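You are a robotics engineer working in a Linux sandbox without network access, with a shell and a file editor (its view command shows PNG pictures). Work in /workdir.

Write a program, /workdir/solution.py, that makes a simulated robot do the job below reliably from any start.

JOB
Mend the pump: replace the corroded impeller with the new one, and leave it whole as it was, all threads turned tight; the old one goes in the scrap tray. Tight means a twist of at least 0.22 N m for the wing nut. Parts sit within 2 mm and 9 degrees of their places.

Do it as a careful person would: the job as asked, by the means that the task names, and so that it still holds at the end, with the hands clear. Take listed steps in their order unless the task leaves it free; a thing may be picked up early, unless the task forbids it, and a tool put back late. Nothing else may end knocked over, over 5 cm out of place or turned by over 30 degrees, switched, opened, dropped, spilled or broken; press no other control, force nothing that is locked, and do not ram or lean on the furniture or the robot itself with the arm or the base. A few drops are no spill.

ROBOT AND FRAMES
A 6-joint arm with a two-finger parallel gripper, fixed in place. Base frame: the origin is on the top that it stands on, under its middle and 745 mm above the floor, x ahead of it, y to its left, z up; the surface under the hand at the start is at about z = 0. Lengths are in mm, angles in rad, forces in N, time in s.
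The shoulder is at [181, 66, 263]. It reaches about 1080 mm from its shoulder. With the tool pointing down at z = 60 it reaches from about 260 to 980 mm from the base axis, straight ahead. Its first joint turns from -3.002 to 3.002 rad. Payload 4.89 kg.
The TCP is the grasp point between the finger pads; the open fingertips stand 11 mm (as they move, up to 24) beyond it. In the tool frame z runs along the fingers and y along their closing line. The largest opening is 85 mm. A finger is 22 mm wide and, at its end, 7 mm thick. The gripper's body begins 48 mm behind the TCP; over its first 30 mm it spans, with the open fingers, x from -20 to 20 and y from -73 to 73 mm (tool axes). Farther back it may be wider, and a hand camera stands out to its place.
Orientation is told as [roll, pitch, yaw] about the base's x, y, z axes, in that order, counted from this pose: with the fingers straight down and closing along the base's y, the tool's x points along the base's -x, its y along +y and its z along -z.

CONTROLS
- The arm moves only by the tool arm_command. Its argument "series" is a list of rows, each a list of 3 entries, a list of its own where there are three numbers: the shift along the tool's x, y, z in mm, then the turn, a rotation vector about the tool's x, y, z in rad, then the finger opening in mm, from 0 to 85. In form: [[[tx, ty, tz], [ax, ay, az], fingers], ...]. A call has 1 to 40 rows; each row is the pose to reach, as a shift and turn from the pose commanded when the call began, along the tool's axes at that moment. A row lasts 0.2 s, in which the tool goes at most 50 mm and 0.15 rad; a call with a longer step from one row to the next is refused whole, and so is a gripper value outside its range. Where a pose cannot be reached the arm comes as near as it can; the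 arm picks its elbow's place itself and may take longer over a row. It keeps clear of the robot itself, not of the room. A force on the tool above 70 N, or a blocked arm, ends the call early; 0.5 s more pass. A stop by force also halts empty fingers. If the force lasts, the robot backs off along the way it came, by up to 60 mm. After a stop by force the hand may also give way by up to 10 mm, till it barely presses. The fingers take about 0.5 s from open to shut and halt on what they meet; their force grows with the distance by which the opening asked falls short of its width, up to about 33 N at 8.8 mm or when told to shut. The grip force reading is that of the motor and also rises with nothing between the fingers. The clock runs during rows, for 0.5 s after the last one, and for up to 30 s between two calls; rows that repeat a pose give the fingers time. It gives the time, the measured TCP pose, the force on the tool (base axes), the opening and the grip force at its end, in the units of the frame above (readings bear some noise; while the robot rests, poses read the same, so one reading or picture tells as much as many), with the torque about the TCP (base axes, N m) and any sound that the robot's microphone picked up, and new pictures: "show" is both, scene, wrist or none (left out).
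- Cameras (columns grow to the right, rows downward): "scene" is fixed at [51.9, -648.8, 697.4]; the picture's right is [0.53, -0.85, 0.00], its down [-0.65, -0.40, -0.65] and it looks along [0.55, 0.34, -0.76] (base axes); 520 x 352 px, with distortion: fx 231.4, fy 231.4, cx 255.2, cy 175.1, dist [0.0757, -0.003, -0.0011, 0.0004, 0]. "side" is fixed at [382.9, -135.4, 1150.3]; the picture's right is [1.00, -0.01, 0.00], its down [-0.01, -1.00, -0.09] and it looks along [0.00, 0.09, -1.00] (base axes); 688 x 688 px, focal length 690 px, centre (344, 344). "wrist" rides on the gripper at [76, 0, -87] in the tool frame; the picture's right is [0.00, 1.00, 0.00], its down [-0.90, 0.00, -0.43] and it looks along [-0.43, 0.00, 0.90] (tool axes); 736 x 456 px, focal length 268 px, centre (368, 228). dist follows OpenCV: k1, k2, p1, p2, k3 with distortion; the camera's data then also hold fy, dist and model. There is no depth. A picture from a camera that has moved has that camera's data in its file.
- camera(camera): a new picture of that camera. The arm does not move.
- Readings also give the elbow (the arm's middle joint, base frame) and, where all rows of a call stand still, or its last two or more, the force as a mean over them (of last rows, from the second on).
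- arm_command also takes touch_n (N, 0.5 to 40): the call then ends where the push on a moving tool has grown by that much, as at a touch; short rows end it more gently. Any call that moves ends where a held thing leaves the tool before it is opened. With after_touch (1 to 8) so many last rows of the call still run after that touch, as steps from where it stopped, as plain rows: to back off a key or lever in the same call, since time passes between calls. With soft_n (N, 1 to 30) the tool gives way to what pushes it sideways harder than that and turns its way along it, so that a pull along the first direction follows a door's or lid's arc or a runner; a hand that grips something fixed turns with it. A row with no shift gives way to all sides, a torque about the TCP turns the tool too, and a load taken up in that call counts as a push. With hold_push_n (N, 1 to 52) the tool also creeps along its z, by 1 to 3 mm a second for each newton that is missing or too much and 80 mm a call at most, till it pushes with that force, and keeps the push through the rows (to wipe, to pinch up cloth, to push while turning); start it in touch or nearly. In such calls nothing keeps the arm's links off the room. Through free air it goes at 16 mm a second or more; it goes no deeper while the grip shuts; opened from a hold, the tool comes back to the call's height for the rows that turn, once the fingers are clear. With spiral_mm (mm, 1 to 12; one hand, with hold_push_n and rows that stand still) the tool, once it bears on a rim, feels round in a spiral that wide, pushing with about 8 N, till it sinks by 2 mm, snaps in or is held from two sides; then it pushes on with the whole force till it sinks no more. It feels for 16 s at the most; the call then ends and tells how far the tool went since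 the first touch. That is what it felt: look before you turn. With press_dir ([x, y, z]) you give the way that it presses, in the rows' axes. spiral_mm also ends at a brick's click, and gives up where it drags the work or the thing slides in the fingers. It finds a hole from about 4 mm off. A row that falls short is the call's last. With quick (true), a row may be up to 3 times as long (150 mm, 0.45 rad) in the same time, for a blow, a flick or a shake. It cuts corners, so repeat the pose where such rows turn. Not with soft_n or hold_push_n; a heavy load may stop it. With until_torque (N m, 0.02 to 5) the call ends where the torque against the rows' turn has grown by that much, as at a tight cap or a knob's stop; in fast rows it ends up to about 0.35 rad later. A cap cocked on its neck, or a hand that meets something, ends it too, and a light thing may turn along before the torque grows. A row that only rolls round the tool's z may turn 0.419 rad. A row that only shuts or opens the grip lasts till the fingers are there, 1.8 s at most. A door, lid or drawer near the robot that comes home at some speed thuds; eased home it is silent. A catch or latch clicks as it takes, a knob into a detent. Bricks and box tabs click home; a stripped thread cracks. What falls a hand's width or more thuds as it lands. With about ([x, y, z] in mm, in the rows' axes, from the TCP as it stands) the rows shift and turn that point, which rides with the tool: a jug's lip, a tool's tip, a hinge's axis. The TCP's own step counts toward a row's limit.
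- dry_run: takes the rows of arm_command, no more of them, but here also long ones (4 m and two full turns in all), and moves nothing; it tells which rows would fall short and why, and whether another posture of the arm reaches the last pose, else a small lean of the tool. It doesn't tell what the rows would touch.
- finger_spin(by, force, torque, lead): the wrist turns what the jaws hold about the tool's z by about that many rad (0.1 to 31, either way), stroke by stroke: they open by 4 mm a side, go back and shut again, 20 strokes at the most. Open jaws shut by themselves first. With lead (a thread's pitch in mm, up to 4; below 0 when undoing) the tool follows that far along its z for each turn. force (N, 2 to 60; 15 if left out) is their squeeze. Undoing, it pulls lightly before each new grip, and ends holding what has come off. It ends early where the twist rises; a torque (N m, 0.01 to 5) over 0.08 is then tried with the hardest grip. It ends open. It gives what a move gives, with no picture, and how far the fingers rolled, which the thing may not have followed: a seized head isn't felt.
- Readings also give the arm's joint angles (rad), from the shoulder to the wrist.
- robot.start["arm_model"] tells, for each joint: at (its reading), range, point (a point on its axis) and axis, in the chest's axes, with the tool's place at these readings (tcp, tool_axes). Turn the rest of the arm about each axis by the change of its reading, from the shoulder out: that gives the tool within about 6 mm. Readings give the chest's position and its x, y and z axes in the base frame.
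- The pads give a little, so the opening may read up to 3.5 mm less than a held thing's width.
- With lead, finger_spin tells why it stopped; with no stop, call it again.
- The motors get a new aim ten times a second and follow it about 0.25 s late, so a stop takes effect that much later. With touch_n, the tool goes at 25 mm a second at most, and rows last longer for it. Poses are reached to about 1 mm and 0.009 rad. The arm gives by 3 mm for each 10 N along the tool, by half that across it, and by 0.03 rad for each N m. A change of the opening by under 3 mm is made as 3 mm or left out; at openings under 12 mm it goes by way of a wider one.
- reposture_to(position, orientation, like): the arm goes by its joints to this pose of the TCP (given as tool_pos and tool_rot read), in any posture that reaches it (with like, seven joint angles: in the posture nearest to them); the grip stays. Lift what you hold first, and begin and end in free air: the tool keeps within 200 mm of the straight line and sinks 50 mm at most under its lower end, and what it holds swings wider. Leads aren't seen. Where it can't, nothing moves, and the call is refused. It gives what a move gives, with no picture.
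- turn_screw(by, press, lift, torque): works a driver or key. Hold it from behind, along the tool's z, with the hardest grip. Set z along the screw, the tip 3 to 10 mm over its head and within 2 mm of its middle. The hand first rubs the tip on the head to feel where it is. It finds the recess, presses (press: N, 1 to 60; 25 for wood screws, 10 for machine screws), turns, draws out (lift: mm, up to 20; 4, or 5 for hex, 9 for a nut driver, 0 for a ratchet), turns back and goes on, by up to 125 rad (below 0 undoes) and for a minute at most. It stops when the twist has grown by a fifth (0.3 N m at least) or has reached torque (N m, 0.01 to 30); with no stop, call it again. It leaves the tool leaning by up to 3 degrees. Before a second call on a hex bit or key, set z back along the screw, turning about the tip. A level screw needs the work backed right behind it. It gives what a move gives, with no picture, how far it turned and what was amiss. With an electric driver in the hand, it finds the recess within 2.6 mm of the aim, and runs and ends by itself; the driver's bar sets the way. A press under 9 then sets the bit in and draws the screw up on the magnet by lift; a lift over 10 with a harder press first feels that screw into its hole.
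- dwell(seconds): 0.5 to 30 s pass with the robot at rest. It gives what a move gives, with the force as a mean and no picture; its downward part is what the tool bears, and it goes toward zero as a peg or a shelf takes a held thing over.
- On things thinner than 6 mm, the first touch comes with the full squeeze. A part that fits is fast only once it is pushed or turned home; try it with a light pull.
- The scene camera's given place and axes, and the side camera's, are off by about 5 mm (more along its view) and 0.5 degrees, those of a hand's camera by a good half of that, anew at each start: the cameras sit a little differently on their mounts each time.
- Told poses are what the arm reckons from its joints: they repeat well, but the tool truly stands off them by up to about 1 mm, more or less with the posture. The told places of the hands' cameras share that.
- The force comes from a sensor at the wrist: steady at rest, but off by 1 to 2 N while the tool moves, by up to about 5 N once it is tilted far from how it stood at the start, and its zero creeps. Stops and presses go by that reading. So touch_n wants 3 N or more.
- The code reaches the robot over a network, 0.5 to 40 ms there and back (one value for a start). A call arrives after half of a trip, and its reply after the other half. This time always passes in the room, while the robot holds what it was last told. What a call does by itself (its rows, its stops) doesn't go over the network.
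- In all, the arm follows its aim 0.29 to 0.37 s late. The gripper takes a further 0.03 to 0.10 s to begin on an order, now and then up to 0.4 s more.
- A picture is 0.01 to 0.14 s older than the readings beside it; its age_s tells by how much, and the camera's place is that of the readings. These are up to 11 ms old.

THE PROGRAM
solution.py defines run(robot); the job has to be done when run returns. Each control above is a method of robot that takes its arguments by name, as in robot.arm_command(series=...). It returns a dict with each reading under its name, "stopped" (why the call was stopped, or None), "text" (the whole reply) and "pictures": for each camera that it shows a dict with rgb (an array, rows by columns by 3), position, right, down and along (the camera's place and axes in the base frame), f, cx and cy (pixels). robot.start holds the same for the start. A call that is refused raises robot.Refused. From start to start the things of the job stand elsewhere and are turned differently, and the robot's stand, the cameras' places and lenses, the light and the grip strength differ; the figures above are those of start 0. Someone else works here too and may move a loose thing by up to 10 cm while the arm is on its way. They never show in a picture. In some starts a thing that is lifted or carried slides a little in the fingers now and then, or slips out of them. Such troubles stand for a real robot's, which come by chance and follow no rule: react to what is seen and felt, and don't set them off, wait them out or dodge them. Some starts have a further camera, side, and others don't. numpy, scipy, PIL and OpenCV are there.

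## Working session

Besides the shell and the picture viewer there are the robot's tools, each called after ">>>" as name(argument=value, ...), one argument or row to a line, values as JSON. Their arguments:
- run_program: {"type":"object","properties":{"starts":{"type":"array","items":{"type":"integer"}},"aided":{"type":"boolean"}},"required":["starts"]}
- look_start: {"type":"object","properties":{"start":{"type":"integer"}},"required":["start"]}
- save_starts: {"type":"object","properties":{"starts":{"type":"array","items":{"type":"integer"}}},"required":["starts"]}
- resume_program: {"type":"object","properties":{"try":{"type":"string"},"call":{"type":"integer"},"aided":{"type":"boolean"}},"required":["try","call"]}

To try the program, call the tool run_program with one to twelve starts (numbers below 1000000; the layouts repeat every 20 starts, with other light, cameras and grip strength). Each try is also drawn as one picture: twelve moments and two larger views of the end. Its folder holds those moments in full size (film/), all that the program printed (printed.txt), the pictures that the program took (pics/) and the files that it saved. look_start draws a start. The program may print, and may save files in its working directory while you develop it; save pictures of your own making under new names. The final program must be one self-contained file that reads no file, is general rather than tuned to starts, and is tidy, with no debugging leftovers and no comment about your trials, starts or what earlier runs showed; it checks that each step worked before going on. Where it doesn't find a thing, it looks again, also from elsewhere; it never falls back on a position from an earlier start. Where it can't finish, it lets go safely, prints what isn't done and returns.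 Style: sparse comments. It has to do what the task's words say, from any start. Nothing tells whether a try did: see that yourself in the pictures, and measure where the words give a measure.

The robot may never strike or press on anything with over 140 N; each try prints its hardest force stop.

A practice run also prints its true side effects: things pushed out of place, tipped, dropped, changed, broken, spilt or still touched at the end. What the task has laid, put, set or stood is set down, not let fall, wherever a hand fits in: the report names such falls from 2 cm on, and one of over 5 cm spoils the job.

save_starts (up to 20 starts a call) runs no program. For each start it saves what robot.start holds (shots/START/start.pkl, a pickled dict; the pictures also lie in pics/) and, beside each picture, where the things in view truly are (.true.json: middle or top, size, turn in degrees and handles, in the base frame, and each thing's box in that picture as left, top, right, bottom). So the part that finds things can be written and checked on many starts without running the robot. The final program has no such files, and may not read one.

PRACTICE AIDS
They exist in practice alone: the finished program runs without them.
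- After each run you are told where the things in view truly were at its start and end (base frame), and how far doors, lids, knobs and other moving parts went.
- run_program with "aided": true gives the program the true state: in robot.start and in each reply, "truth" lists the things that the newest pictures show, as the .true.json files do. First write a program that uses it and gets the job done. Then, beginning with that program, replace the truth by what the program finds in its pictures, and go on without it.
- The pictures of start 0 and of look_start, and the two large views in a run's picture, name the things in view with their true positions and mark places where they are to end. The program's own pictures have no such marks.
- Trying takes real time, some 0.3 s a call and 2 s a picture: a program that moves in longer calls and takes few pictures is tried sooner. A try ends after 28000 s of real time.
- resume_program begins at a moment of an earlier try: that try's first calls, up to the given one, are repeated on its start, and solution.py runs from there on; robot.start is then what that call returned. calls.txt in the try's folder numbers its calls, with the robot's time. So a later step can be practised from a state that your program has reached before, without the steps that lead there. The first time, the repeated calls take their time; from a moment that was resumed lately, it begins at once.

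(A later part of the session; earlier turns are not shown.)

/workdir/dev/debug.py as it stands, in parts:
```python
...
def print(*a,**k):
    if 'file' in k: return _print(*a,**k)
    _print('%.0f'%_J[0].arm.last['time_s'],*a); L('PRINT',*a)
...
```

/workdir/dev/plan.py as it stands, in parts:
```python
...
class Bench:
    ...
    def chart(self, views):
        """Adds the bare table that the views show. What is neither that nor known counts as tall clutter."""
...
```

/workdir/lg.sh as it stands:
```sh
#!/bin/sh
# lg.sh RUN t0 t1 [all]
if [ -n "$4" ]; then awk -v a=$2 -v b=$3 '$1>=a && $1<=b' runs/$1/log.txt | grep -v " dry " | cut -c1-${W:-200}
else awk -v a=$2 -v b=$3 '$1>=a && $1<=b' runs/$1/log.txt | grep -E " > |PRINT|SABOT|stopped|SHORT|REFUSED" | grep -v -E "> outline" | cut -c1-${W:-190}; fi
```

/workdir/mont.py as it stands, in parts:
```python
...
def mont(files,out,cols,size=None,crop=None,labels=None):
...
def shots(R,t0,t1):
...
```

```bash
cd /workdir; cat dev/see.py dev/debug.py dev/sab.py dev/t9.py dev/off.py mont.py
```

```text
class Place:
    """Where a part is: the middle of its foot and its axes."""

    def __init__(self, pos, axes):
        self.pos, self.axes = np.array(pos, float), axes

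    @property
    def yaw(self):
        return math.atan2(self.axes[1, 0] - self.axes[0, 1], self.axes[0, 0] + self.axes[1, 1])

    @property
    def tilt(self):
        return math.acos(min(1.0, self.axes[2, 2]))

    def __call__(self, points):
        return self.pos + np.asarray(points, float) @ self.axes.T

    def local(self, points):
        return (np.asarray(points, float) - self.pos) @ self.axes

    def within(self, frame):
        return Place((self.pos - frame.pos) @ frame.axes, frame.axes.T @ self.axes)

    def carried(self, frame):
        return Place(frame.pos + frame.axes @ self.pos, frame.axes @ self.axes)

    def nudged(self, change, pivot=0.0):
        axes = turn(change[3:]) @ self.axes
        return Place(self.pos + change[:3] + pivot * (self.axes[:, 2] - axes[:, 2]), axes)


def circle(radius, z, n=36, centre=(0, 0), span=(0, 2 * PI)):
    t = span[0] + (np.arange(n) + 0.5) * (span[1] - span[0]) / n
    return np.stack([centre[0] + radius * np.cos(t), centre[1] + radius * np.sin(t), np.full(n, float(z))], 1)


def arc(radius, z, n, centre=(0, 0), span=(0, 2 * PI)):
    half = (span[1] - span[0]) / n / 2
    return circle(radius, z, n + 1, centre, (span[0] - half, span[1] + half))


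def square(side, z, margin=1.2):
    edge = np.linspace([side / 2, margin - side / 2, z], [side / 2, side / 2 - margin, z], 6)
    return [edge @ rz(k * PI / 2).T for k in range(4)]


def ramp(x, zero, one):
    return np.clip((x - zero) / (one - zero), 0, 1)


def chroma(rgb):
    logs = np.log(cv2.GaussianBlur(rgb.astype(np.float32), (0, 0), 0.6) + 8)
    return logs[..., 0] - logs[..., 1], logs[..., 2] - logs[..., 1]


class Camera:
    """The geometry of a picture; mount corrects the camera's told place and axes."""

    def __init__(self, picture, mount=np.zeros(6)):
        self.picture, self.mount = picture, mount
        self.told = Rotation.from_matrix([picture[k] for k in ("right", "down", "along")]).as_matrix()

    def camera(self, mount=None):
        mount = self.mount if mount is None else mount
        return self.picture["position"] + mount[:3] @ self.told, turn(mount[3:]) @ self.told

    @property
    def origin(self):
        return self.camera()[0]

    def project(self, points, mount=None):
        origin, axes = self.camera(mount)
        p = self.picture
        q = (np.asarray(points, float) - origin) @ axes.T
        depth = np.maximum(q[..., 2], 1e-3)
        x, y = np.clip(q[..., 0] / depth, -30, 30), np.clip(q[..., 1] / depth, -30, 30)
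        if p.get("dist") is not None:
            k1, k2, p1, p2, k3 = p["dist"]
            r2 = np.minimum(x * x + y * y, 3)
            radial = 1 + r2 * (k1 + r2 * (k2 + r2 * k3))
            x, y = (x * radial + 2 * p1 * x * y + p2 * (r2 + 2 * x * x),
                    y * radial + p1 * (r2 + 2 * y * y) + 2 * p2 * x * y)
        return np.stack([p["cx"] + p["f"] * x - 0.5, p["cy"] + (p.get("fy") or p["f"]) * y - 0.5], -1)

    def rays(self, uv):
        p = self.picture
        flat = (uv + 0.5 - [p["cx"], p["cy"]]) / p["f"]
        return np.concatenate([flat, np.ones_like(flat[..., :1])], -1) @ self.camera()[1]

    def onto(self, point, z):
        """The point at height z that lies on the same line of sight."""
        origin = self.origin
        return origin + (point - origin) * (z - origin[2]) / (point[2] - origin[2])

    def read(self, image, points):
        return sample(image, self.project(points))


def common_colours(a, b):
    counts = ndimage.gaussian_filter(np.histogram2d(a, b, 101, [[-0.505, 0.505]] * 2)[0], 1.5)
    return [colour[:2] for _, colour in peaks(counts, lattice(np.zeros(3), 0.5, 0.01), -0.5, 0.13, 2)]


def wood_tint(picture, pump=None):
    """The table's colour: the commonest round the pump, or else the warmer of table and floor."""
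    a, b = chroma(picture["rgb"])
    if pump is None:
        return max(common_colours(a.ravel(), b.ravel()), key=lambda colour: colour[0] - colour[1])
    uv = Camera(picture).project(np.vstack([circle(r, 0, 2 * r, pump) for r in range(110, 240, 4)]))
    uv = uv[sample(np.ones(a.shape), uv) > 0.99]
    return common_colours(sample(a, uv), sample(b, uv))[0]


class View(Camera):
    """A picture with maps of its materials, told apart by how their colours differ from the table's."""

    def __init__(self, picture, tint, mount=np.zeros(6), hand=None):
        super().__init__(picture, mount)
        rgb = picture["rgb"].astype(np.float32)
        a, b = chroma(rgb)
        a, b = a - np.float32(tint[0]), b - np.float32(tint[1])
        self.light = rgb[..., 1]
        self.warmth = rgb[..., 0] * math.exp(-tint[0]) - rgb[..., 2] * math.exp(-tint[1])
        self.clear = np.ones(a.shape, np.float32)
        if hand is not None:
            for box in hand_boxes(hand.grip)[:FINGER_BOXES]:
                corners = hand.pos + box_points(*box, 1000) @ hand.axes.T
                hull = cv2.convexHull(self.project(corners).astype(np.float32))
                cv2.fillConvexPoly(self.clear, np.round(hull).astype(np.int32), 0)
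            self.clear = cv2.erode(self.clear, np.ones((9, 9), np.uint8))
        self.wood = ramp(np.hypot(a, b), 0.13, 0.07) * self.clear
        self.tan = ramp(np.hypot(a - 0.07, b + 0.21), 0.14, 0.08) * self.clear
        self.blue = ramp(b - a, 0.45, 0.7) * ramp(b, 0.15, 0.25) * self.clear
        self.brass = ramp(-b, 0.27, 0.4) * ramp(a, 0.36, 0.26) * self.clear
        self.red = ramp(a, 0.3, 0.45) * ramp(b, -0.2, -0.08) * self.clear
        self.green = ramp(-a, 0.17, 0.25) * ramp(-a - b, 0.1, 0.18) * ramp(b, -0.2, -0.1) * self.clear
        grey = ramp(b - a, 0, 0.28) * ramp(b - a, 0.6, 0.4) * ramp(np.abs(a + b), 0.25, 0.15) * self.clear
        self.steel = cv2.morphologyEx(grey, cv2.MORPH_OPEN, np.ones((3, 3), np.uint8))


def sample(image, uv):
    values = ndimage.map_coordinates(image, [uv[..., 1].ravel(), uv[..., 0].ravel()], order=1)
    return values.reshape(uv.shape[:-1])


def lattice(centre, half, cell):
    t = np.arange(-round(half / cell), round(half / cell) + 1) * cell
    x, y = np.meshgrid(t, t, indexing="ij")
    return np.stack([x, y, 0 * x], -1) + centre


def disc(radius, cell, inner=-1.0):
    r = np.linalg.norm(lattice(np.zeros(3), radius, cell), axis=-1)
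    kernel = ((r <= radius) & (r > inner)).astype(np.float32)
    return kernel / kernel.sum()


def spread(image, kernel):
    return cv2.filter2D(image.astype(np.float32), -1, kernel, borderType=cv2.BORDER_CONSTANT)


def peaks(score, points, least, gap, most=6):
    score, found = score.copy(), []
    while len(found) < most and score.max() > least:
        i = np.unravel_index(score.argmax(), score.shape)
        found.append((float(score[i]), points[i]))
        score[np.linalg.norm(points - points[i], axis=-1) < gap] = -1
    return found


def find_pump(views):
    """Likely places of the pump's axis: a blue column on a tan board with bare table round it."""
    points = lattice(np.zeros(3), 900, 10)
    column = np.vstack([circle(25, z, 4) for z in (70, 105, 140, 170)])
    total = np.zeros(points.shape[:2])
    for view in views:
        def share(image, shape, where):
            return view.read(image, where[..., None, :] + shape).mean(-1)
        blue = view.read(cv2.blur(view.blue, (5, 5)), points + 140 * UP) > 0.3
        near = points[blue]
        total[blue] += (share(view.blue, column, near) ** 2 * (0.05 + share(view.tan, circle(68, 16, 24), near))
                        * (0.05 + share(view.wood, circle(150, 0, 24), near)))
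    return [point for _, point in peaks(total, points, 0.01, 120, 3)]


def find_ring(views, centre, half):
    """The cover's brass ring at the height of centre: (score, place of its middle)."""
    points, scores = lattice(centre, half, 1.0), []
    for view in views:
        warm = view.read(np.maximum(view.warmth, 0) / (view.light + 20), points).clip(0, 0.4) / 0.4
        rim = spread(view.read(view.blue, points), disc(20, 1, 17))
        core = spread(view.read(view.brass + view.tan, points), disc(9, 1))
        scores.append(spread(warm, disc(15, 1, 12)) * rim * (1 - core))
    return (peaks(np.mean(scores, 0), points, 0, 50, 1) or [(0, centre)])[0]


class Outline:
    """Edges of a part. Seen from above, the named picture is higher to the left of each edge."""

    def __init__(self, *runs):
        self.points = np.vstack([(run[1:] + run[:-1]) / 2 for _, run in runs])
        self.ahead = np.vstack([run[1:] for _, run in runs])
        self.images = np.concatenate([[name] * (len(run) - 1) for name, run in runs])

    def snap(self, view, project, reach):
        uv = project(self.points)
        along = project(self.ahead) - uv
        normal = np.stack([-along[:, 1], along[:, 0]], 1) / np.linalg.norm(along, axis=1)[:, None]
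        steps = np.arange(-reach - 2, reach + 2.1, 0.5)
        lines = uv[:, None] + normal[:, None] * steps[:, None]
        values = np.zeros(lines.shape[:2])
        for name in set(self.images):
            gain = 1 if name in ("light", "warmth") else 60
            values[self.images == name] = gain * sample(getattr(view, name), lines[self.images == name])
        drop = -ndimage.gaussian_filter1d(values, 1.5, axis=1, order=1, mode="nearest")
        best = 4 + (drop * np.exp(-0.5 * (steps / (1.3 * reach)) ** 2))[:, 4:-4].argmax(1)
        before, top, after = (drop[np.arange(len(uv)), best + k] for k in (-1, 0, 1))
        bend = np.maximum(2 * top - before - after, 1e-6)
        offset = steps[best] + 0.25 * np.clip((after - before) / bend, -1, 1)
        shown = sample(view.clear, lines).min(1) > 0.5
        return uv + normal * offset[:, None], normal, shown & (top > 1.2) & (top >= np.maximum(before, after)), shown


def fit_outline(views, outline, project, freedom, reaches=(6, 3, 2)):
    """Parameters that lay the outline on its edges, and the share of what shows that lies on one."""
    freedom = np.array(freedom, float)
    x = np.zeros(len(freedom))
    for reach in reaches:
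        snaps = [outline.snap(view, lambda p: project(x * freedom, view, p), reach) for view in views]

        def misses(y):
            return np.concatenate([((project(y * freedom, view, outline.points) - uv) * normal).sum(1)[good]
                                   for view, (uv, normal, good, _) in zip(views, snaps)])
        x = optimize.least_squares(lambda y: np.r_[np.arcsinh(misses(y) / 0.3), y], x, x_scale=1.0).x
    shown = np.concatenate([snap[3] for snap in snaps])
    return x * freedom, float((np.abs(misses(x)) < 1.1).sum() / max(shown.sum(), 0.4 * len(shown)))


def fit_place(views, outline, guess, freedom, reaches):
    change, share = fit_outline(views, outline, lambda x, view, p: view.project(guess.nudged(x)(p)), freedom, reaches)
    return guess.nudged(change), share


RING = Outline(("warmth", arc(14.8, 0, 48)))


def calibrate(views, centre):
    """The hand camera's error of mounting and the pump's axis, from the ring seen from many sides."""
    def project(x, view, points):
        return view.project(centre + [x[6], x[7], 0] + points * (1 + x[8]), x[:6])
    x, share = fit_outline(views, RING, project, [4, 4, 4, 0.006, 0.006, 0.006, 10, 10, 0.02], (12, 8, 4, 2))
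    return x[:6], centre + [x[6], x[7], 0], share


# ---- dev logging (not part of the final program)
import json, sys, time, traceback, pickle
from PIL import Image
_log=open('log.txt','w'); _k=[0]; _J=[None]; _n=[0]
def L(*a): print('%6.1f #%d'%(_J[0].arm.last['time_s'] if _J[0] else 0,_n[0]),*a,file=_log,flush=True)
def _who(skip=('move','grip','settle','follow','go','view','persist','<lambda>','call','<listcomp>','<genexpr>','w','_who','_follow','_persist','_close_on','look','reaches','plan')):
    return '/'.join([f.name for f in traceback.extract_stack() if f.name not in skip][-2:])
def P(p): return None if p is None else '%s y%.1f t%.0f'%(np.round(p.pos,1).tolist(),math.degrees(p.yaw),math.degrees(p.tilt))
class Spy:
    def __init__(s,r): s.r=r; s.start=r.start; s.Refused=r.Refused
    def __getattr__(s,name):
        def call(**k):
            _n[0]+=1
            try: rep=getattr(s.r,name)(**k)
            except s.r.Refused as e: L('REFUSED',name,str(e)[:200]); raise
            if name=='dry_run':
                if 'would fall short' in rep: L('   dry',_who(),rep['would fall short'][:90])
                return rep
            tag=''
            if 'wrist' in (rep.get('pictures') or {}):
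                p=rep['pictures']['wrist']; tag='d%03d_%s'%(_k[0],_who().split('/')[-1]); _k[0]+=1
                Image.fromarray(p['rgb']).save(tag+'.png',compress_level=1)
                d={a:(v.tolist() if hasattr(v,'tolist') else v) for a,v in p.items() if a!='rgb'}
                d.update(tool_pos=rep['tool_pos'],tool_rot=rep['tool_rot'],width=rep['width'],truth=json.dumps(rep.get('truth',[])))
                json.dump(d,open(tag+'.json','w'))
            L(_who(),len(k.get('series',[])),{a:v for a,v in k.items() if a not in('series','show')} or '',rep['tool_pos'],np.round(rep['tool_rot'],2).tolist(),'w',rep['width'],'F',rep.get('mean force',rep['ft_force']),'Tz',rep['torque'][2],(rep['stopped'] or '')[:70],rep.get('heard',''),'SHORT' if any(a.startswith('out of reach') for a in rep) else '',tag)
            return rep
        return call
def _truth(thing,place):
    nm={'cover':'pump cover','scrap tray':'scrap tray inside'}.get(thing.name,'wing nut' if 'nut' in thing.name else thing.name)
    T=[o for o in _J[0].arm.last.get('truth',[]) if o['name']==nm]
    if not T or place is None: return ''
    o=min(T,key=lambda o:apart(o.get('centre',o.get('top')),place.pos)); q=np.array(o.get('centre',o.get('top')),float)
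    if nm=='pump cover' and o['tilt']<20: q=q+rz(math.radians(o['yaw']))@[0,15,0]
    return 'TRUE %s y%s t%s'%(q.round(1).tolist(),o['yaw'],o.get('tilt'))
def _wrap(cls,name,fmt):
    f=getattr(cls,name)
    def w(*a,**k):
        t=time.process_time(); r=f(*a,**k); L('  >',name,fmt(a,r),'%.1fs'%(time.process_time()-t)); return r
    setattr(cls,name,w)
_fo=fit_outline
def fit_outline(*a,**k):
    r=_fo(*a,**k); L('  > outline',np.round(r[0],3).tolist(),'share %.2f'%r[1]); return r
_wrap(Part,'match',lambda a,r:'%s %.2f'%(P(r[0]),r[1]))
for _c,_m in ((Part,'examine'),(Cover,'examine'),(Nut,'refit'),(Round,'refit'),(Tray,'refit')):
    _wrap(_c,_m,lambda a,r:'%s %s %s'%(a[0].name,P(r),_truth(a[0],r or (a[2] if isinstance(a[2],Place) else Place(a[2],np.eye(3))))))
_wrap(Bench,'candidates',lambda a,r:'%s %s'%(a[1].name,np.round(r).tolist()))
_wrap(Bench,'spots',lambda a,r:'%s %s'%(a[1].name,np.round(r)[:3].tolist()))
_wrap(Job,'hold',lambda a,r:'%s in hand %s'%(a[1].name,a[1].in_hand.pos.round(1)))
_wrap(Job,'gauge',lambda a,r:'%s in hand %s'%(a[1].name,a[1].in_hand.pos.round(1)))
_wrap(Job,'find_stroke',lambda a,r:'%.2f %.2f %.2f lean %s'%(a[1].least,a[1].low,a[1].high,a[1].lean.round(3)))
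_co=Job.close_on
def _close_on(s,thing,g):
    L('  > grasp',thing.name,g.kind.upper(),'low' if g.low else '','w',g.width,'yaw %.2f lean %s'%(g.pose.yaw,g.pose.lean.round(2))); return _co(s,thing,g)
Job.close_on=_close_on
_lc=Job.look_closely; _ex=[0]
def _look_closely(s,point,thing):
    vs=_lc(s,point,thing)
    if len(vs)>1:
        b=s.bench; _ex[0]+=1
        pickle.dump(dict(name=thing.name,point=point,tags=['d%03d'%i for i in range(_k[0]-len(vs),_k[0])],t=s.arm.last['time_s'],
            things=[(t.name,None if t.lost else (t.place.pos,t.place.axes)) for t in s.things]),open('ex%03d.pkl'%_ex[0],'wb'))
    return vs
Job.look_closely=_look_closely
_sv=Job.survey
def _survey(s):
    _sv(s); pickle.dump(dict(tint=s.tint,mount=s.mount,c=s.bench.pump.pos,yaw=s.bench.pump.yaw),open('cal.pkl','wb'))
    b=s.bench; Image.fromarray((np.dstack([b.clutter,b.bare&(b.top(b.points)==0),b.table])*200).astype(np.uint8)).save('chart.png')
    L('  > pump',P(b.pump),_truth(s.cover,s.cover.place))
Job.survey=_survey
_in=Job.__init__
def _init(s,r): _in(s,r); _J[0]=s
Job.__init__=_init
_print=print
def print(*a,**k):
    if 'file' in k: return _print(*a,**k)
    _print('%.0f'%_J[0].arm.last['time_s'],*a); L('PRINT',*a)
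_run=run
def run(robot):
    try: _run(Spy(robot))
    except Exception: L(traceback.format_exc()); _print(traceback.format_exc()[-700:])


# ---- dev harness: lets go of things mid-carry (not part of the final program)
import random
_rng=random.Random(); _cnt=collections.Counter(); _step=[None]
SAB=dict(p=0.55,most=2)
_ps=Job.persist
def _persist(s,step,*a):
    _step[0]=(step.__name__,getattr(a[0],'name','') if a else ''); return _ps(s,step,*a)
Job.persist=_persist
_fw=Job.follow
def _follow(s,way,show=None):
    t=s.held
    if t is not None and not t.grasp.handle and _cnt[_step[0]]<SAB['most'] and _rng.random()<SAB['p']:
        _cnt[_step[0]]+=1
        rows=s.arm.rows(way,35); k=_rng.randrange(0,len(rows))
        op=t.grip+(30 if _rng.random()<.5 else 12)
        part=rows[:k]+[p.but(grip=op) for p in rows[k:k+3]]
        L('SABOTAGE',t.name,_step[0],'at',part[-1].pos.round(),k,len(rows))
        s.arm.move(*part,step=50); s.arm.grip(op); s.arm.move(s.arm.cmd.raised(50)); s.arm.grip(0)
        s.move(s.arm.cmd)
        return
    return _fw(s,way,show)
Job.follow=_follow
# offline examine on logged cases: python3 t9.py name-filter glob...
exec(open('/workdir/dev/off.py').read())
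import re,multiprocessing as mp
TN={'cover':'pump cover','scrap tray':'scrap tray inside'}
def mk(name):
    return Nut(name) if 'nut' in name else Cover(name) if name=='cover' else Tray(name) if 'tray' in name else Impeller(name,'green' if 'corr' in name else 'brass')
def cases(R):
    pics=[];cands=[];known={}
    for l in open(R+'/log.txt'):
        m=re.search(r' (d\d\d\d_\w+)',l)
        if m: pics.append(R+'/'+m.group(1)+'.png')
        m=re.search(r'> candidates (.*?) (\[.*\]) ',l)
        if m: cands=eval(m.group(2)); pics=[]
        m=re.search(r'> (refit|examine) (.*?) \[(.*?)\] y(\S+) t(\d+)',l)
        if m and 'examine' not in l: known[m.group(2)]=(eval('['+m.group(3)+']'),float(m.group(4)),float(m.group(5)))
        m=re.search(r'> examine (.*?) (None|\[)',l)
        if m and pics and cands:
            fs=pics[-3:]; pics=[]
            yield R,l.split()[0],m.group(1),fs,cands,dict(known)
def one(c):
    R,t,name,fs,cands,known=c; cal=loadcal(R); vs=[mkview(f,cal) for f in fs]
    eye=np.mean([v.picture['tool_pos'] for v in vs],0); point=np.array(min(cands,key=lambda p:apart(p,eye)),float)
    th=mk(name); others=[]
    T={}
    for v in vs:
        for o in json.loads(v.picture['truth']): T[(o['name'],tuple(np.round(np.array(o.get('centre',o.get('top')))/5)))]=o
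    nm=TN.get(name,'wing nut' if 'nut' in name else name)
    mine=[o for o in T.values() if o['name']==nm]
    o=min(mine,key=lambda o:apart(o['centre'],point)) if mine else None
    real=o is not None and apart(o['centre'],point)<45
    for q in T.values():
        n={'pump cover':'cover','scrap tray inside':'scrap tray'}.get(q['name'],q['name'])
        if (q is o and real) or n not in('cover','scrap tray','wing nut','new impeller','corroded impeller') or q['name']=='scrap tray': continue
        x=mk(n); p=tplace(q); p.pos[2]=0 if 'tray' in n else p.pos[2]; x.seen(p); others.append(x)
    b=Bench(Place(cal['c'],rz(cal['yaw'])),others+[th],None)
    global LOG; LOG=[]
    t0=time.time(); r=th.examine(vs,point,b); dt=time.time()-t0
    s='%s %s %s n%d '%(R[-11:],t,name[:8],len(vs))
    if real:
        q=np.array(o['centre'],float); h={'wing nut':11,'pump cover':26}.get(nm,12.5)
        got=None if r is None else r([0,-15 if name=='cover' else 0,h])
        err=99 if r is None else np.linalg.norm(got-q); te=99 if r is None else abs(math.degrees(r.tilt)-o['tilt'])
        s+='%s true %s t%s err %.1f tilt %s'%('ok ' if err<3.5 and te<9 else 'BAD',q,o['tilt'],err,None if r is None else round(math.degrees(r.tilt)))
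    else: s+='%s false cand'%('ok ' if r is None else 'BAD')
    return s+' | '+' '.join(LOG)+' %.0fs'%dt
LOG=[]
_m=Part.match
def m2(s,vs,*a,**k):
    r=_m(s,vs,*a,**k); LOG.append('m%.2f/t%.0f/k%.2f'%(r[1],math.degrees(r[0].tilt),s.marks(vs,r[0]))); return r
Part.match=m2
_fp=fit_place
def fit_place(*a):
    r=_fp(*a); LOG.append('s%.2f'%r[1]); return r
if __name__=='__main__':
    cs=[c for g in sys.argv[2:] for R in sorted(glob.glob('/workdir/runs/'+g)) for c in cases(R) if sys.argv[1] in c[2]]
    seen=collections.Counter(); keep=[]
    for c in cs:
        k=(c[0],c[2],tuple(np.round(np.array(pic(c[3][0])['tool_pos'][:2])/150))); seen[k]+=1; seen[c[0],c[2]]+=1
        if seen[k]<=2 and seen[c[0],c[2]]<=7: keep.append(c)
    with mp.Pool(2) as p:
        for s in p.imap(one,keep): print(s,flush=True)
import sys,json,glob,time,os,pickle
sys.path.insert(0,'/workdir')
from PIL import Image
from mont import mont
for part in ('arm','see','parts','plan'):
    if os.path.exists('/workdir/dev/%s.py'%part): exec(open('/workdir/dev/%s.py'%part).read())
np.set_printoptions(precision=2,suppress=True,linewidth=200)
def pic(f):
    d=json.load(open(f.replace('.png','.json')))
    p={k:(np.array(v,float) if isinstance(v,list) else v) for k,v in d.items()}
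    p['rgb']=np.array(Image.open(f).convert('RGB')); return p
def handof(p):
    A=Rotation.from_euler('xyz',p['tool_rot']).as_matrix(); y=math.atan2(A[1,0]-A[0,1],A[0,0]+A[1,1])
    return Pose(p['tool_pos'],y,p['width'],Rotation.from_matrix(A@rz(-y)).as_rotvec())
def files(R,*tags): return sorted(f for t in tags for f in glob.glob(R+'/d???_'+t+'.png'))
def things(p,name): return [o for o in json.loads(p['truth']) if o['name']==name]
def tplace(o):
    y=math.radians(o['yaw']); q=np.array(o.get('centre',o.get('top')),float)
    if o['name']=='pump cover': q=q+rz(y)@[0,15,0]
    if 'centre' in o: q[2]-=o['size'][2]/2
    return Place(q,rz(y))
RUNS=sorted(glob.glob('/workdir/runs/01[567]_*'))
def mkview(f,cal):
    p=pic(f); return View(p,cal['tint'],cal['mount'],handof(p))
def loadcal(R): return pickle.load(open(R+'/cal.pkl','rb'))
def overlay(v,pts,scale=3,half=70,col=(255,0,255),img=None):
    uv=v.project(pts); c=np.round((uv.max(0)+uv.min(0))/2).astype(int)
    M=np.float32([[scale,0,-(c[0]-half)*scale],[0,scale,-(c[1]-half)*scale]])
    src=v.picture['rgb'] if img is None else np.repeat((img.clip(0,1)*255).astype(np.uint8)[...,None],3,2)
    im=cv2.warpAffine(src,M,(2*half*scale,)*2,flags=cv2.INTER_CUBIC)
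    for q in uv: cv2.circle(im,tuple(np.round((q-c+half)*scale*16).astype(int)),12,col,-1,cv2.LINE_AA,4)
    return im
import sys, numpy as np
from PIL import Image, ImageDraw
def mont(files,out,cols,size=None,crop=None,labels=None):
    ims=[]
    for i,f in enumerate(files):
        im=Image.open(f).convert('RGB') if isinstance(f,str) else Image.fromarray(f)
        if crop: im=im.crop(crop)
        if size: im=im.resize(size,Image.LANCZOS)
        ImageDraw.Draw(im).text((3,3),str(labels[i]) if labels else (f[-28:] if isinstance(f,str) else str(i)),fill=(255,255,0))
        ims.append(im)
    w=max(i.size[0] for i in ims);h=max(i.size[1] for i in ims)
    rows=(len(ims)+cols-1)//cols
    M=Image.new('RGB',(w*cols,h*rows))
    for i,im in enumerate(ims): M.paste(im,((i%cols)*w,(i//cols)*h))
    M.save(out)

def shots(R,t0,t1):
    import re
    out=[]
    for l in open('/workdir/runs/'+R+'/log.txt'):
        m=re.search(r'(d\d\d\d_\w+)',l)
        try: t=float(l.split()[0])
        except: continue
        if m and t0<=t<=t1: out.append('/workdir/runs/'+R+'/'+m.group(1)+'.png')
    return out
```

```bash
cd /workdir; ./lg.sh 028_start1 380 700 | head -90
```

```text
 392.5 #202   > match [79.9, -43.3, 39.3] y18.4 t42 0.22 3.0s
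 392.5 #202   > match [73.1, -50.1, 41.6] y57.0 t0 0.16 0.1s
 392.5 #202   > examine second wing nut None TRUE [546.0, 2.0, 11.0] y-28.0 t0 4.0s
 392.5 #208 _look_closely/look_closely 40  [243.3, 223.2, 154.9] [-0.0, 0.01, 0.51] w 85.1 F [-0.2, -0.5, 0.9] Tz 0.0 stopped in row 40: the force on the tool passed its limit at 70 N (the  
 406.3 #209 PRINT Trying again: the way was blocked
 420.3 #215   > candidates second wing nut [[546.0, 3.0, 9.0], [94.0, -57.0, 9.0], [314.0, -341.0, 9.0], [166.0, 267.0, 9.0], [862.0, -537.0, 9.0], [278.0, -357.0, 9.0]] 0.6s
 432.9 #221   > match [545.6, 1.5, -0.0] y151.4 t1 0.89 5.8s
 432.9 #221   > match [545.6, 1.5, 0.1] y151.7 t0 0.89 0.2s
 432.9 #221   > examine second wing nut [545.6, 1.5, 0.0] y151.7 t0 TRUE [546.0, 2.0, 11.0] y-28.0 t0 7.1s
 445.2 #223   > match [545.5, 1.3, 0.0] y151.4 t0 0.91 0.0s
 445.2 #223   > refit second wing nut [545.5, 1.3, 0.0] y151.4 t0 TRUE [546.0, 2.0, 11.0] y-28.0 t0 0.0s
 447.9 #224   > match [545.4, 1.7, 0.0] y151.1 t0 0.92 0.0s
 447.9 #224   > refit second wing nut [545.4, 1.7, 0.0] y151.1 t0 TRUE [546.0, 2.0, 11.0] y-28.0 t0 0.0s
 450.0 #225   > match [545.3, 1.7, 0.0] y151.7 t0 0.92 0.1s
 450.0 #225   > refit second wing nut [545.3, 1.7, 0.0] y151.7 t0 TRUE [546.0, 2.0, 11.0] y-28.0 t0 0.1s
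 450.0 #225   > grasp second wing nut PLAIN  w 4 yaw -0.49 lean [0. 0. 0.]
 452.5 #227   > hold second wing nut in hand [-0.   0.  36.1] 0.0s
 453.5 #228   > spots second wing nut [[562.0, -5.0, 0.0], [514.0, -13.0, 0.0], [558.0, 43.0, 0.0]] 0.3s
 453.5 #229 SABOTAGE second wing nut ('take_off', 'second wing nut') at [562.  -5.  56.] 0 4
 459.7 #235 PRINT Trying again: the second wing nut slipped out
 477.0 #241   > candidates second wing nut [[546.0, 3.0, 9.0], [970.0, -429.0, 9.0], [26.0, 7.0, 9.0], [386.0, 207.0, 9.0], [86.0, 63.0, 9.0], [154.0, 271.0, 9.0]] 0.6s
 490.4 #247   > match [545.4, 1.4, 0.4] y151.8 t1 0.89 5.7s
 490.4 #247   > match [545.1, 1.5, 0.4] y151.9 t0 0.89 0.1s
 490.4 #247   > examine second wing nut [545.1, 1.5, 0.0] y151.9 t0 TRUE [546.0, 2.0, 11.0] y-28.0 t0 7.0s
 502.6 #249   > match [545.8, 1.6, 0.0] y152.1 t0 0.90 0.0s
 502.6 #249   > refit second wing nut [545.8, 1.6, 0.0] y152.1 t0 TRUE [546.0, 2.0, 11.0] y-28.0 t0 0.0s
 505.3 #250   > match [545.5, 1.7, 0.0] y152.3 t0 0.92 0.1s
 505.3 #250   > refit second wing nut [545.5, 1.7, 0.0] y152.3 t0 TRUE [546.0, 2.0, 11.0] y-28.0 t0 0.1s
 507.4 #251   > match [545.0, 1.9, 0.0] y152.5 t0 0.93 0.0s
 507.4 #251   > refit second wing nut [545.0, 1.9, 0.0] y152.5 t0 TRUE [546.0, 2.0, 11.0] y-28.0 t0 0.0s
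 507.4 #251   > grasp second wing nut PLAIN  w 4 yaw -0.48 lean [0. 0. 0.]
 509.9 #253   > hold second wing nut in hand [ 0.7  0.  36.3] 0.0s
 510.9 #254   > spots second wing nut [[562.0, -5.0, 0.0], [514.0, -13.0, 0.0], [558.0, 43.0, 0.0]] 0.3s
 513.4 #257 park/set_down 18 {'touch_n': 3} [563.0, -4.8, 36.5] [0.0, 0.0, -0.28] w 4.0 F [-0.8, -0.3, 1.5] Tz 0.01 stopped in row 12: the force on the tool changed by as much as was ask   
 526.6 #261   > refit cover [326.7, -168.5, 150.0] y-45.0 t0 TRUE [326.6, -168.4, 176.0] y-45.0 t0 0.1s
 529.4 #262   > refit cover [326.3, -168.3, 150.0] y-45.0 t0 TRUE [326.6, -168.4, 176.0] y-45.0 t0 0.1s
 531.5 #263   > refit cover [326.3, -168.5, 150.0] y-45.1 t0 TRUE [326.6, -168.4, 176.0] y-45.0 t0 0.1s
 531.5 #263   > grasp cover PLAIN  w 40 yaw -0.79 lean [0. 0. 0.]
 534.2 #265   > hold cover in hand [ 0.2  0.  54.5] 0.0s
 535.8 #266   > spots cover [[498.0, -493.0, 0.0], [530.0, -525.0, 0.0], [466.0, -461.0, 0.0]] 0.3s
 535.8 #267 SABOTAGE cover ('lift_cover', '') at [ 464. -428.  121.] 15 24
 545.2 #273 PRINT Trying again: the cover slipped out
 561.7 #279   > candidates cover [[450.0, -389.0, 27.0], [318.0, -109.0, 43.0], [366.0, -217.0, 177.0], [198.0, 19.0, 27.0], [254.0, 175.0, 27.0]] 0.4s
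 573.8 #285   > examine cover [442.1, -385.7, 4.8] y-38.7 t0 TRUE [442.4, -383.3, 29.0] y-39.0 t5 0.9s
 580.2 #287   > refit cover [441.8, -385.2, 4.8] y-41.1 t0 TRUE [442.4, -383.3, 29.0] y-39.0 t5 0.1s
 582.9 #288   > refit cover None TRUE [442.4, -383.3, 29.0] y-39.0 t5 0.1s
 585.1 #290 PRINT Trying again: the cover wasn't where it had been seen
 598.5 #296   > candidates cover [[442.0, -373.0, 27.0], [374.0, -225.0, 177.0], [338.0, -113.0, 43.0], [210.0, 3.0, 27.0], [238.0, 167.0, 27.0]] 0.3s
 611.3 #302   > examine cover [442.1, -385.7, 4.6] y-38.6 t0 TRUE [442.4, -383.3, 29.0] y-39.0 t5 0.8s
 617.4 #304   > refit cover None TRUE [442.4, -383.3, 29.0] y-39.0 t5 0.1s
 619.8 #306 PRINT Trying again: the cover wasn't where it had been seen
 633.8 #312   > candidates cover [[438.0, -377.0, 27.0], [374.0, -225.0, 177.0], [338.0, -113.0, 43.0], [206.0, 3.0, 27.0], [238.0, 167.0, 27.0]] 0.3s
 645.8 #318   > examine cover [442.2, -385.7, 4.6] y-38.6 t0 TRUE [442.4, -383.3, 29.0] y-39.0 t5 0.8s
 652.0 #320   > refit cover None TRUE [442.4, -383.3, 29.0] y-39.0 t5 0.1s
 654.2 #322 PRINT Trying again: the cover wasn't where it had been seen
 668.2 #328   > candidates cover [[438.0, -377.0, 27.0], [374.0, -225.0, 177.0], [338.0, -113.0, 43.0], [210.0, 3.0, 27.0], [238.0, 167.0, 27.0]] 0.3s
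 680.2 #334   > examine cover [442.2, -385.6, 4.5] y-38.6 t0 TRUE [442.4, -383.3, 29.0] y-39.0 t5 0.8s
 686.4 #336   > refit cover None TRUE [442.4, -383.3, 29.0] y-39.0 t5 0.1s
 688.8 #338 PRINT Trying again: the cover wasn't where it had been seen
```

```bash
cd /workdir; ./lg.sh 028_start8 230 460 | head -50
```

```text
 269.9 #64   > hold second wing nut in hand [ 0.  0. 36.] 0.0s
 271.6 #65   > spots second wing nut [[383.0, -519.0, 0.0], [427.0, -531.0, 0.0], [415.0, -487.0, 0.0]] 0.4s
 277.8 #68 park/set_down 18 {'touch_n': 3} [382.1, -519.6, 36.4] [0.0, -0.0, -1.23] w 3.8 F [-0.6, -0.8, 0.7] Tz 0.01 stopped in row 13: the force on the tool changed by as much as was ask  
 292.7 #72   > refit cover [255.3, -239.7, 150.0] y-45.1 t0 TRUE [255.6, -239.4, 176.0] y-45.0 t0 0.1s
 295.6 #73   > refit cover [255.5, -239.7, 150.0] y-45.1 t0 TRUE [255.6, -239.4, 176.0] y-45.0 t0 0.1s
 297.9 #74   > refit cover [255.5, -239.8, 150.0] y-48.1 t0 TRUE [255.6, -239.4, 176.0] y-45.0 t0 0.1s
 297.9 #74   > grasp cover PLAIN  w 40 yaw -0.84 lean [0. 0. 0.]
 301.0 #76   > hold cover in hand [ 0.2 -0.  54.5] 0.0s
 302.8 #77   > spots cover [[503.0, -47.0, 0.0], [227.0, -479.0, 0.0], [507.0, -95.0, 0.0]] 0.3s
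 302.8 #78 SABOTAGE cover ('lift_cover', '') at [ 366. -154.  222.] 3 18
 310.4 #84 PRINT Trying again: the cover slipped out
 327.8 #90   > candidates cover [[463.0, -143.0, 27.0], [287.0, -207.0, 179.0], [271.0, 61.0, 27.0], [331.0, -371.0, 37.0], [143.0, -235.0, 27.0]] 0.3s
 342.4 #96   > match [453.1, -126.9, 45.0] y145.6 t125 0.95 10.8s
 342.4 #96   > match [450.0, -144.4, 3.5] y31.5 t0 0.74 0.2s
 342.4 #96   > examine cover [453.1, -126.9, 45.0] y145.6 t125 TRUE [463.0, -155.0, 41.0] y-157.0 t126 12.1s
 342.4 #96   > examine cover [453.1, -126.9, 45.0] y145.6 t125 TRUE [463.0, -155.0, 41.0] y-157.0 t126 12.9s
 342.4 #96 PRINT Trying again: the cover lies out of reach
 368.8 #102   > candidates cover [[455.0, -139.0, 27.0], [303.0, -231.0, 179.0], [219.0, -323.0, 27.0], [259.0, 73.0, 27.0], [379.0, -363.0, 37.0], [71.0, -251.0, 27.0]] 0.3s
 382.1 #108   > match [453.4, -126.7, 44.9] y146.3 t126 0.96 10.3s
 382.1 #108   > match [449.8, -144.5, 3.2] y31.7 t0 0.75 0.3s
 382.1 #108   > examine cover [453.4, -126.7, 44.9] y146.3 t126 TRUE [463.0, -155.0, 41.0] y-157.0 t126 11.6s
 382.1 #108   > examine cover [453.4, -126.7, 44.9] y146.3 t126 TRUE [463.0, -155.0, 41.0] y-157.0 t126 12.4s
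 382.1 #108 PRINT Trying again: the cover lies out of reach
 407.9 #114   > candidates cover [[455.0, -139.0, 27.0], [299.0, -219.0, 179.0], [239.0, -295.0, 43.0], [259.0, 73.0, 27.0], [383.0, -375.0, 27.0], [75.0, -251.0, 27.0]] 0.3s
 421.3 #120   > match [453.4, -126.8, 44.3] y146.3 t125 0.96 9.6s
 421.3 #120   > match [450.1, -144.3, 2.9] y31.6 t0 0.75 0.3s
 421.3 #120   > examine cover [453.4, -126.8, 44.3] y146.3 t125 TRUE [463.0, -155.0, 41.0] y-157.0 t126 11.0s
 421.3 #120   > examine cover [453.4, -126.8, 44.3] y146.3 t125 TRUE [463.0, -155.0, 41.0] y-157.0 t126 11.9s
 421.3 #120 PRINT Trying again: the cover lies out of reach
 446.6 #126   > candidates cover [[455.0, -139.0, 27.0], [299.0, -219.0, 179.0], [219.0, -323.0, 27.0], [379.0, -363.0, 37.0], [259.0, 73.0, 27.0], [71.0, -251.0, 27.0]] 0.4s
```

```bash
cd /workdir; python3 -c "
from mont import *
f=shots('028_start1',562,584)+shots('028_start8',328,343)
print(f)
mont(f,'v/a.png',3,(600,372))"; ./lg.sh 028_start1 370 407 all | head -40
```

```text
['/workdir/runs/028_start1/d054_look_closely.png', '/workdir/runs/028_start1/d055_look_closely.png', '/workdir/runs/028_start1/d056_take.png', '/workdir/runs/028_start1/d057_take.png', '/workdir/runs/028_start8/d018_look_closely.png', '/workdir/runs/028_start8/d019_look_closely.png', '/workdir/runs/028_start8/d020_look_round.png']
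 384.8 #192 _look_closely/look_closely 18  [184.2, -61.3, 359.2] [-0.0, 0.0, -1.05] w 85.1 F [-0.72, -0.55, 0.84] Tz -0.02    d027_look_closely
 389.6 #202 _look_closely/look_closely 10  [106.6, -139.0, 359.2] [0.01, -0.0, -0.52] w 85.1 F [-0.4, -0.2, 1.8] Tz 0.01    d028_look_closely
 392.5 #202   > match [79.9, -43.3, 39.3] y18.4 t42 0.22 3.0s
 392.5 #202   > match [73.1, -50.1, 41.6] y57.0 t0 0.16 0.1s
 392.5 #202   > examine second wing nut None TRUE [546.0, 2.0, 11.0] y-28.0 t0 4.0s
 392.5 #208 _look_closely/look_closely 40  [243.3, 223.2, 154.9] [-0.0, 0.01, 0.51] w 85.1 F [-0.2, -0.5, 0.9] Tz 0.0 stopped in row 40: the force on the tool passed its limit at 70 N (the   
 405.5 #209 _look_closely/look_closely 1  [243.6, 223.2, 183.9] [-0.0, 0.01, 0.51] w 85.1 F [-0.9, -0.2, 0.7] Tz -0.01    
 406.3 #209 PRINT Trying again: the way was blocked
 406.3 #211 search/look_round 20  [502.6, 9.6, 330.1] [-0.0, 0.0, 1.52] w 85.1 F [-0.28, -0.68, 0.91] Tz 0.01    d029_look_round
```

View /workdir/v/a.png

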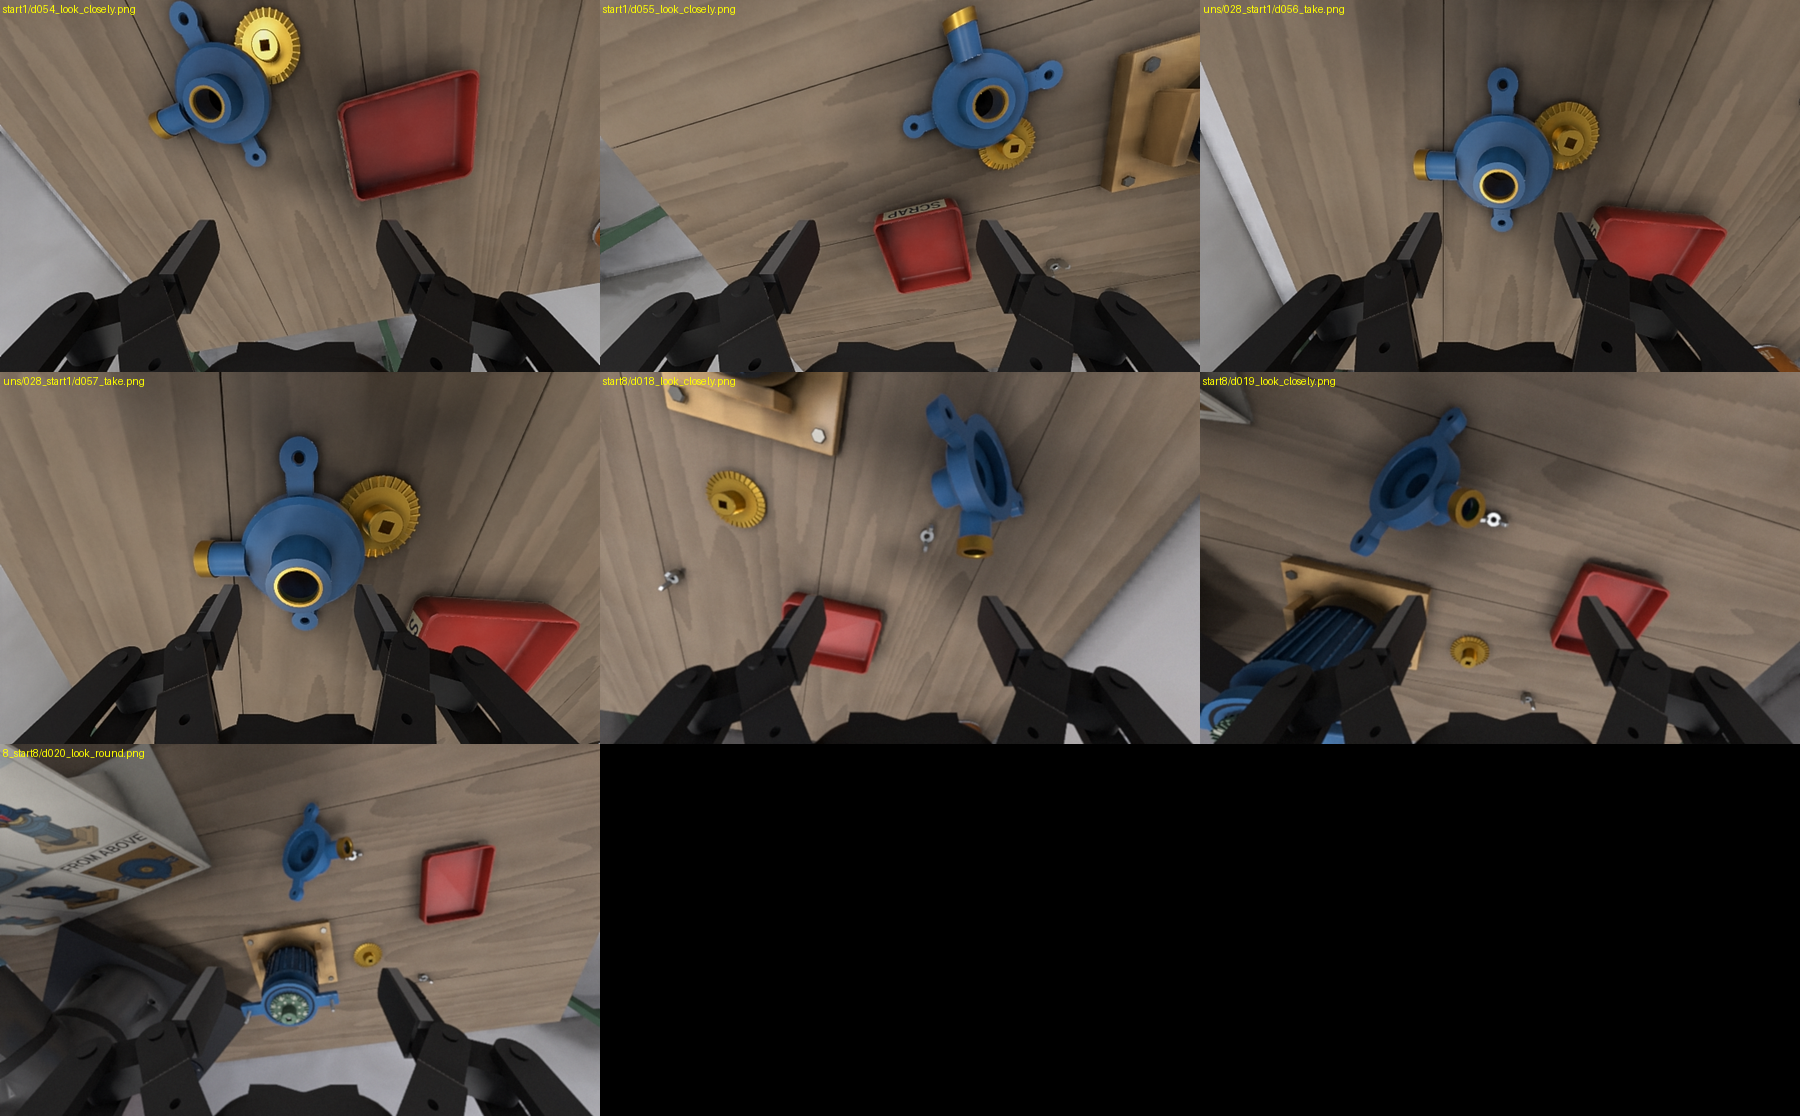

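```bash
cd /workdir; W=230 ./lg.sh 028_start1 320 393 all | head -60; python3 -c "
from mont import *
f=shots('028_start1',330,392)
print(f)
mont(f+['runs/028_start1/chart.png'],'v/a.png',3,(600,372))"
```

```text
 321.6 #91 unscrew/caught 3  [278.9, -120.6, 206.2] [0.0, 0.0, 0.49] w 4.0 F [-0.56, -0.42, 0.52] Tz 0.0    
 322.9 #91   > hold second wing nut in hand [ 0. -0. 36.] 0.0s
 322.9 #92 take_off/lift 5  [278.9, -120.5, 231.1] [0.0, 0.0, 0.49] w 4.0 F [0.1, -0.4, 0.3] Tz -0.03    
 324.4 #92   > spots second wing nut [[562.0, -5.0, 0.0], [478.0, -469.0, 0.0], [522.0, -481.0, 0.0]] 0.4s
 324.4 #93 SABOTAGE second wing nut ('take_off', 'second wing nut') at [499. -30. 114.] 10 18
 324.4 #94 park/set_down 13  [499.3, -30.4, 115.3] [0.0, -0.0, -0.11] w 16.0 F [-0.6, -0.5, 1.2] Tz 0.01  thud  
 328.5 #95 park/set_down 3  [499.2, -30.5, 115.4] [0.0, -0.0, -0.11] w 16.0 F [-0.59, -0.62, 1.08] Tz 0.01    
 329.7 #96 park/set_down 2  [499.2, -30.4, 165.6] [0.0, -0.0, -0.11] w 16.0 F [-0.5, -0.2, 0.4] Tz -0.01    
 330.7 #97 park/set_down 3  [499.2, -30.4, 165.6] [0.0, -0.0, -0.11] w 0.0 F [-0.29, -0.35, 0.58] Tz 0.0    
 332.1 #98 park/set_down 1  [499.3, -30.4, 165.6] [0.0, -0.0, -0.11] w 0.0 F [-0.26, -0.31, 0.62] Tz 0.01    
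 332.9 #99 park/set_down 0 {'seconds': 2} [499.3, -30.4, 165.6] [0.0, -0.0, -0.11] w 0.0 F [-0.28, -0.34, 0.62] Tz -0.01    
 332.9 #99 PRINT Trying again: the second wing nut slipped out
 332.9 #101 search/look_round 20  [501.5, 9.2, 330.6] [0.0, 0.0, 1.52] w 85.1 F [-0.53, -0.38, 0.86] Tz 0.0    d020_look_round
 340.0 #103 search/look_round 20  [536.6, -44.8, 330.0] [-0.0, 0.0, -0.37] w 85.1 F [-0.48, -0.55, 0.66] Tz -0.01    d021_look_round
 344.7 #105 search/look_round 20  [473.5, -60.3, 329.9] [-0.0, 0.0, -2.28] w 85.1 F [-0.23, -0.16, 0.71] Tz -0.01    d022_look_round
 349.4 #105   > candidates second wing nut [[462.0, -49.0, 9.0], [98.0, -53.0, 9.0], [166.0, 267.0, 9.0], [858.0, -541.0, 9.0], [314.0, -341.0, 9.0], [278.0, -357.0, 9.0]] 0.5s
 349.4 #107 _look_closely/look_closely 20  [540.8, -13.2, 84.2] [0.0, 0.0, -0.52] w 85.1 F [-0.5, -0.7, 0.8] Tz 0.01    d023_look_closely
 355.1 #109 _look_closely/look_closely 9  [471.0, -134.0, 84.0] [0.0, -0.0, -0.52] w 85.1 F [-0.87, -0.73, 0.88] Tz 0.0    d024_look_closely
 357.6 #111 _look_closely/look_closely 17  [548.7, -40.5, 84.4] [-0.0, 0.0, 1.05] w 85.1 F [-0.89, -0.26, 0.9] Tz -0.01    d025_look_closely
 361.7 #111   > match [447.6, -53.5, 1.4] y51.4 t48 0.37 7.9s
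 361.7 #111   > match [447.8, -56.9, -15.7] y111.2 t0 0.25 0.5s
 361.7 #111   > examine second wing nut None TRUE [546.0, 2.0, 11.0] y-28.0 t0 9.4s
 361.7 #177 _look_closely/look_closely 33  [90.6, -137.2, 359.1] [-0.0, 0.0, -2.62] w 85.1 F [-0.66, 0.01, 0.7] Tz -0.01    d026_look_closely
 384.8 #192 _look_closely/look_closely 18  [184.2, -61.3, 359.2] [-0.0, 0.0, -1.05] w 85.1 F [-0.72, -0.55, 0.84] Tz -0.02    d027_look_closely
 389.6 #202 _look_closely/look_closely 10  [106.6, -139.0, 359.2] [0.01, -0.0, -0.52] w 85.1 F [-0.4, -0.2, 1.8] Tz 0.01    d028_look_closely
 392.5 #202   > match [79.9, -43.3, 39.3] y18.4 t42 0.22 3.0s
 392.5 #202   > match [73.1, -50.1, 41.6] y57.0 t0 0.16 0.1s
 392.5 #202   > examine second wing nut None TRUE [546.0, 2.0, 11.0] y-28.0 t0 4.0s
 392.5 #208 _look_closely/look_closely 40  [243.3, 223.2, 154.9] [-0.0, 0.01, 0.51] w 85.1 F [-0.2, -0.5, 0.9] Tz 0.0 stopped in row 40: the force on the tool passed its limit at 70 N (the   
['/workdir/runs/028_start1/d020_look_round.png', '/workdir/runs/028_start1/d021_look_round.png', '/workdir/runs/028_start1/d022_look_round.png', '/workdir/runs/028_start1/d023_look_closely.png', '/workdir/runs/028_start1/d024_look_closely.png', '/workdir/runs/028_start1/d025_look_closely.png', '/workdir/runs/028_start1/d026_look_closely.png', '/workdir/runs/028_start1/d027_look_closely.png', '/workdir/runs/028_start1/d028_look_closely.png']
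```

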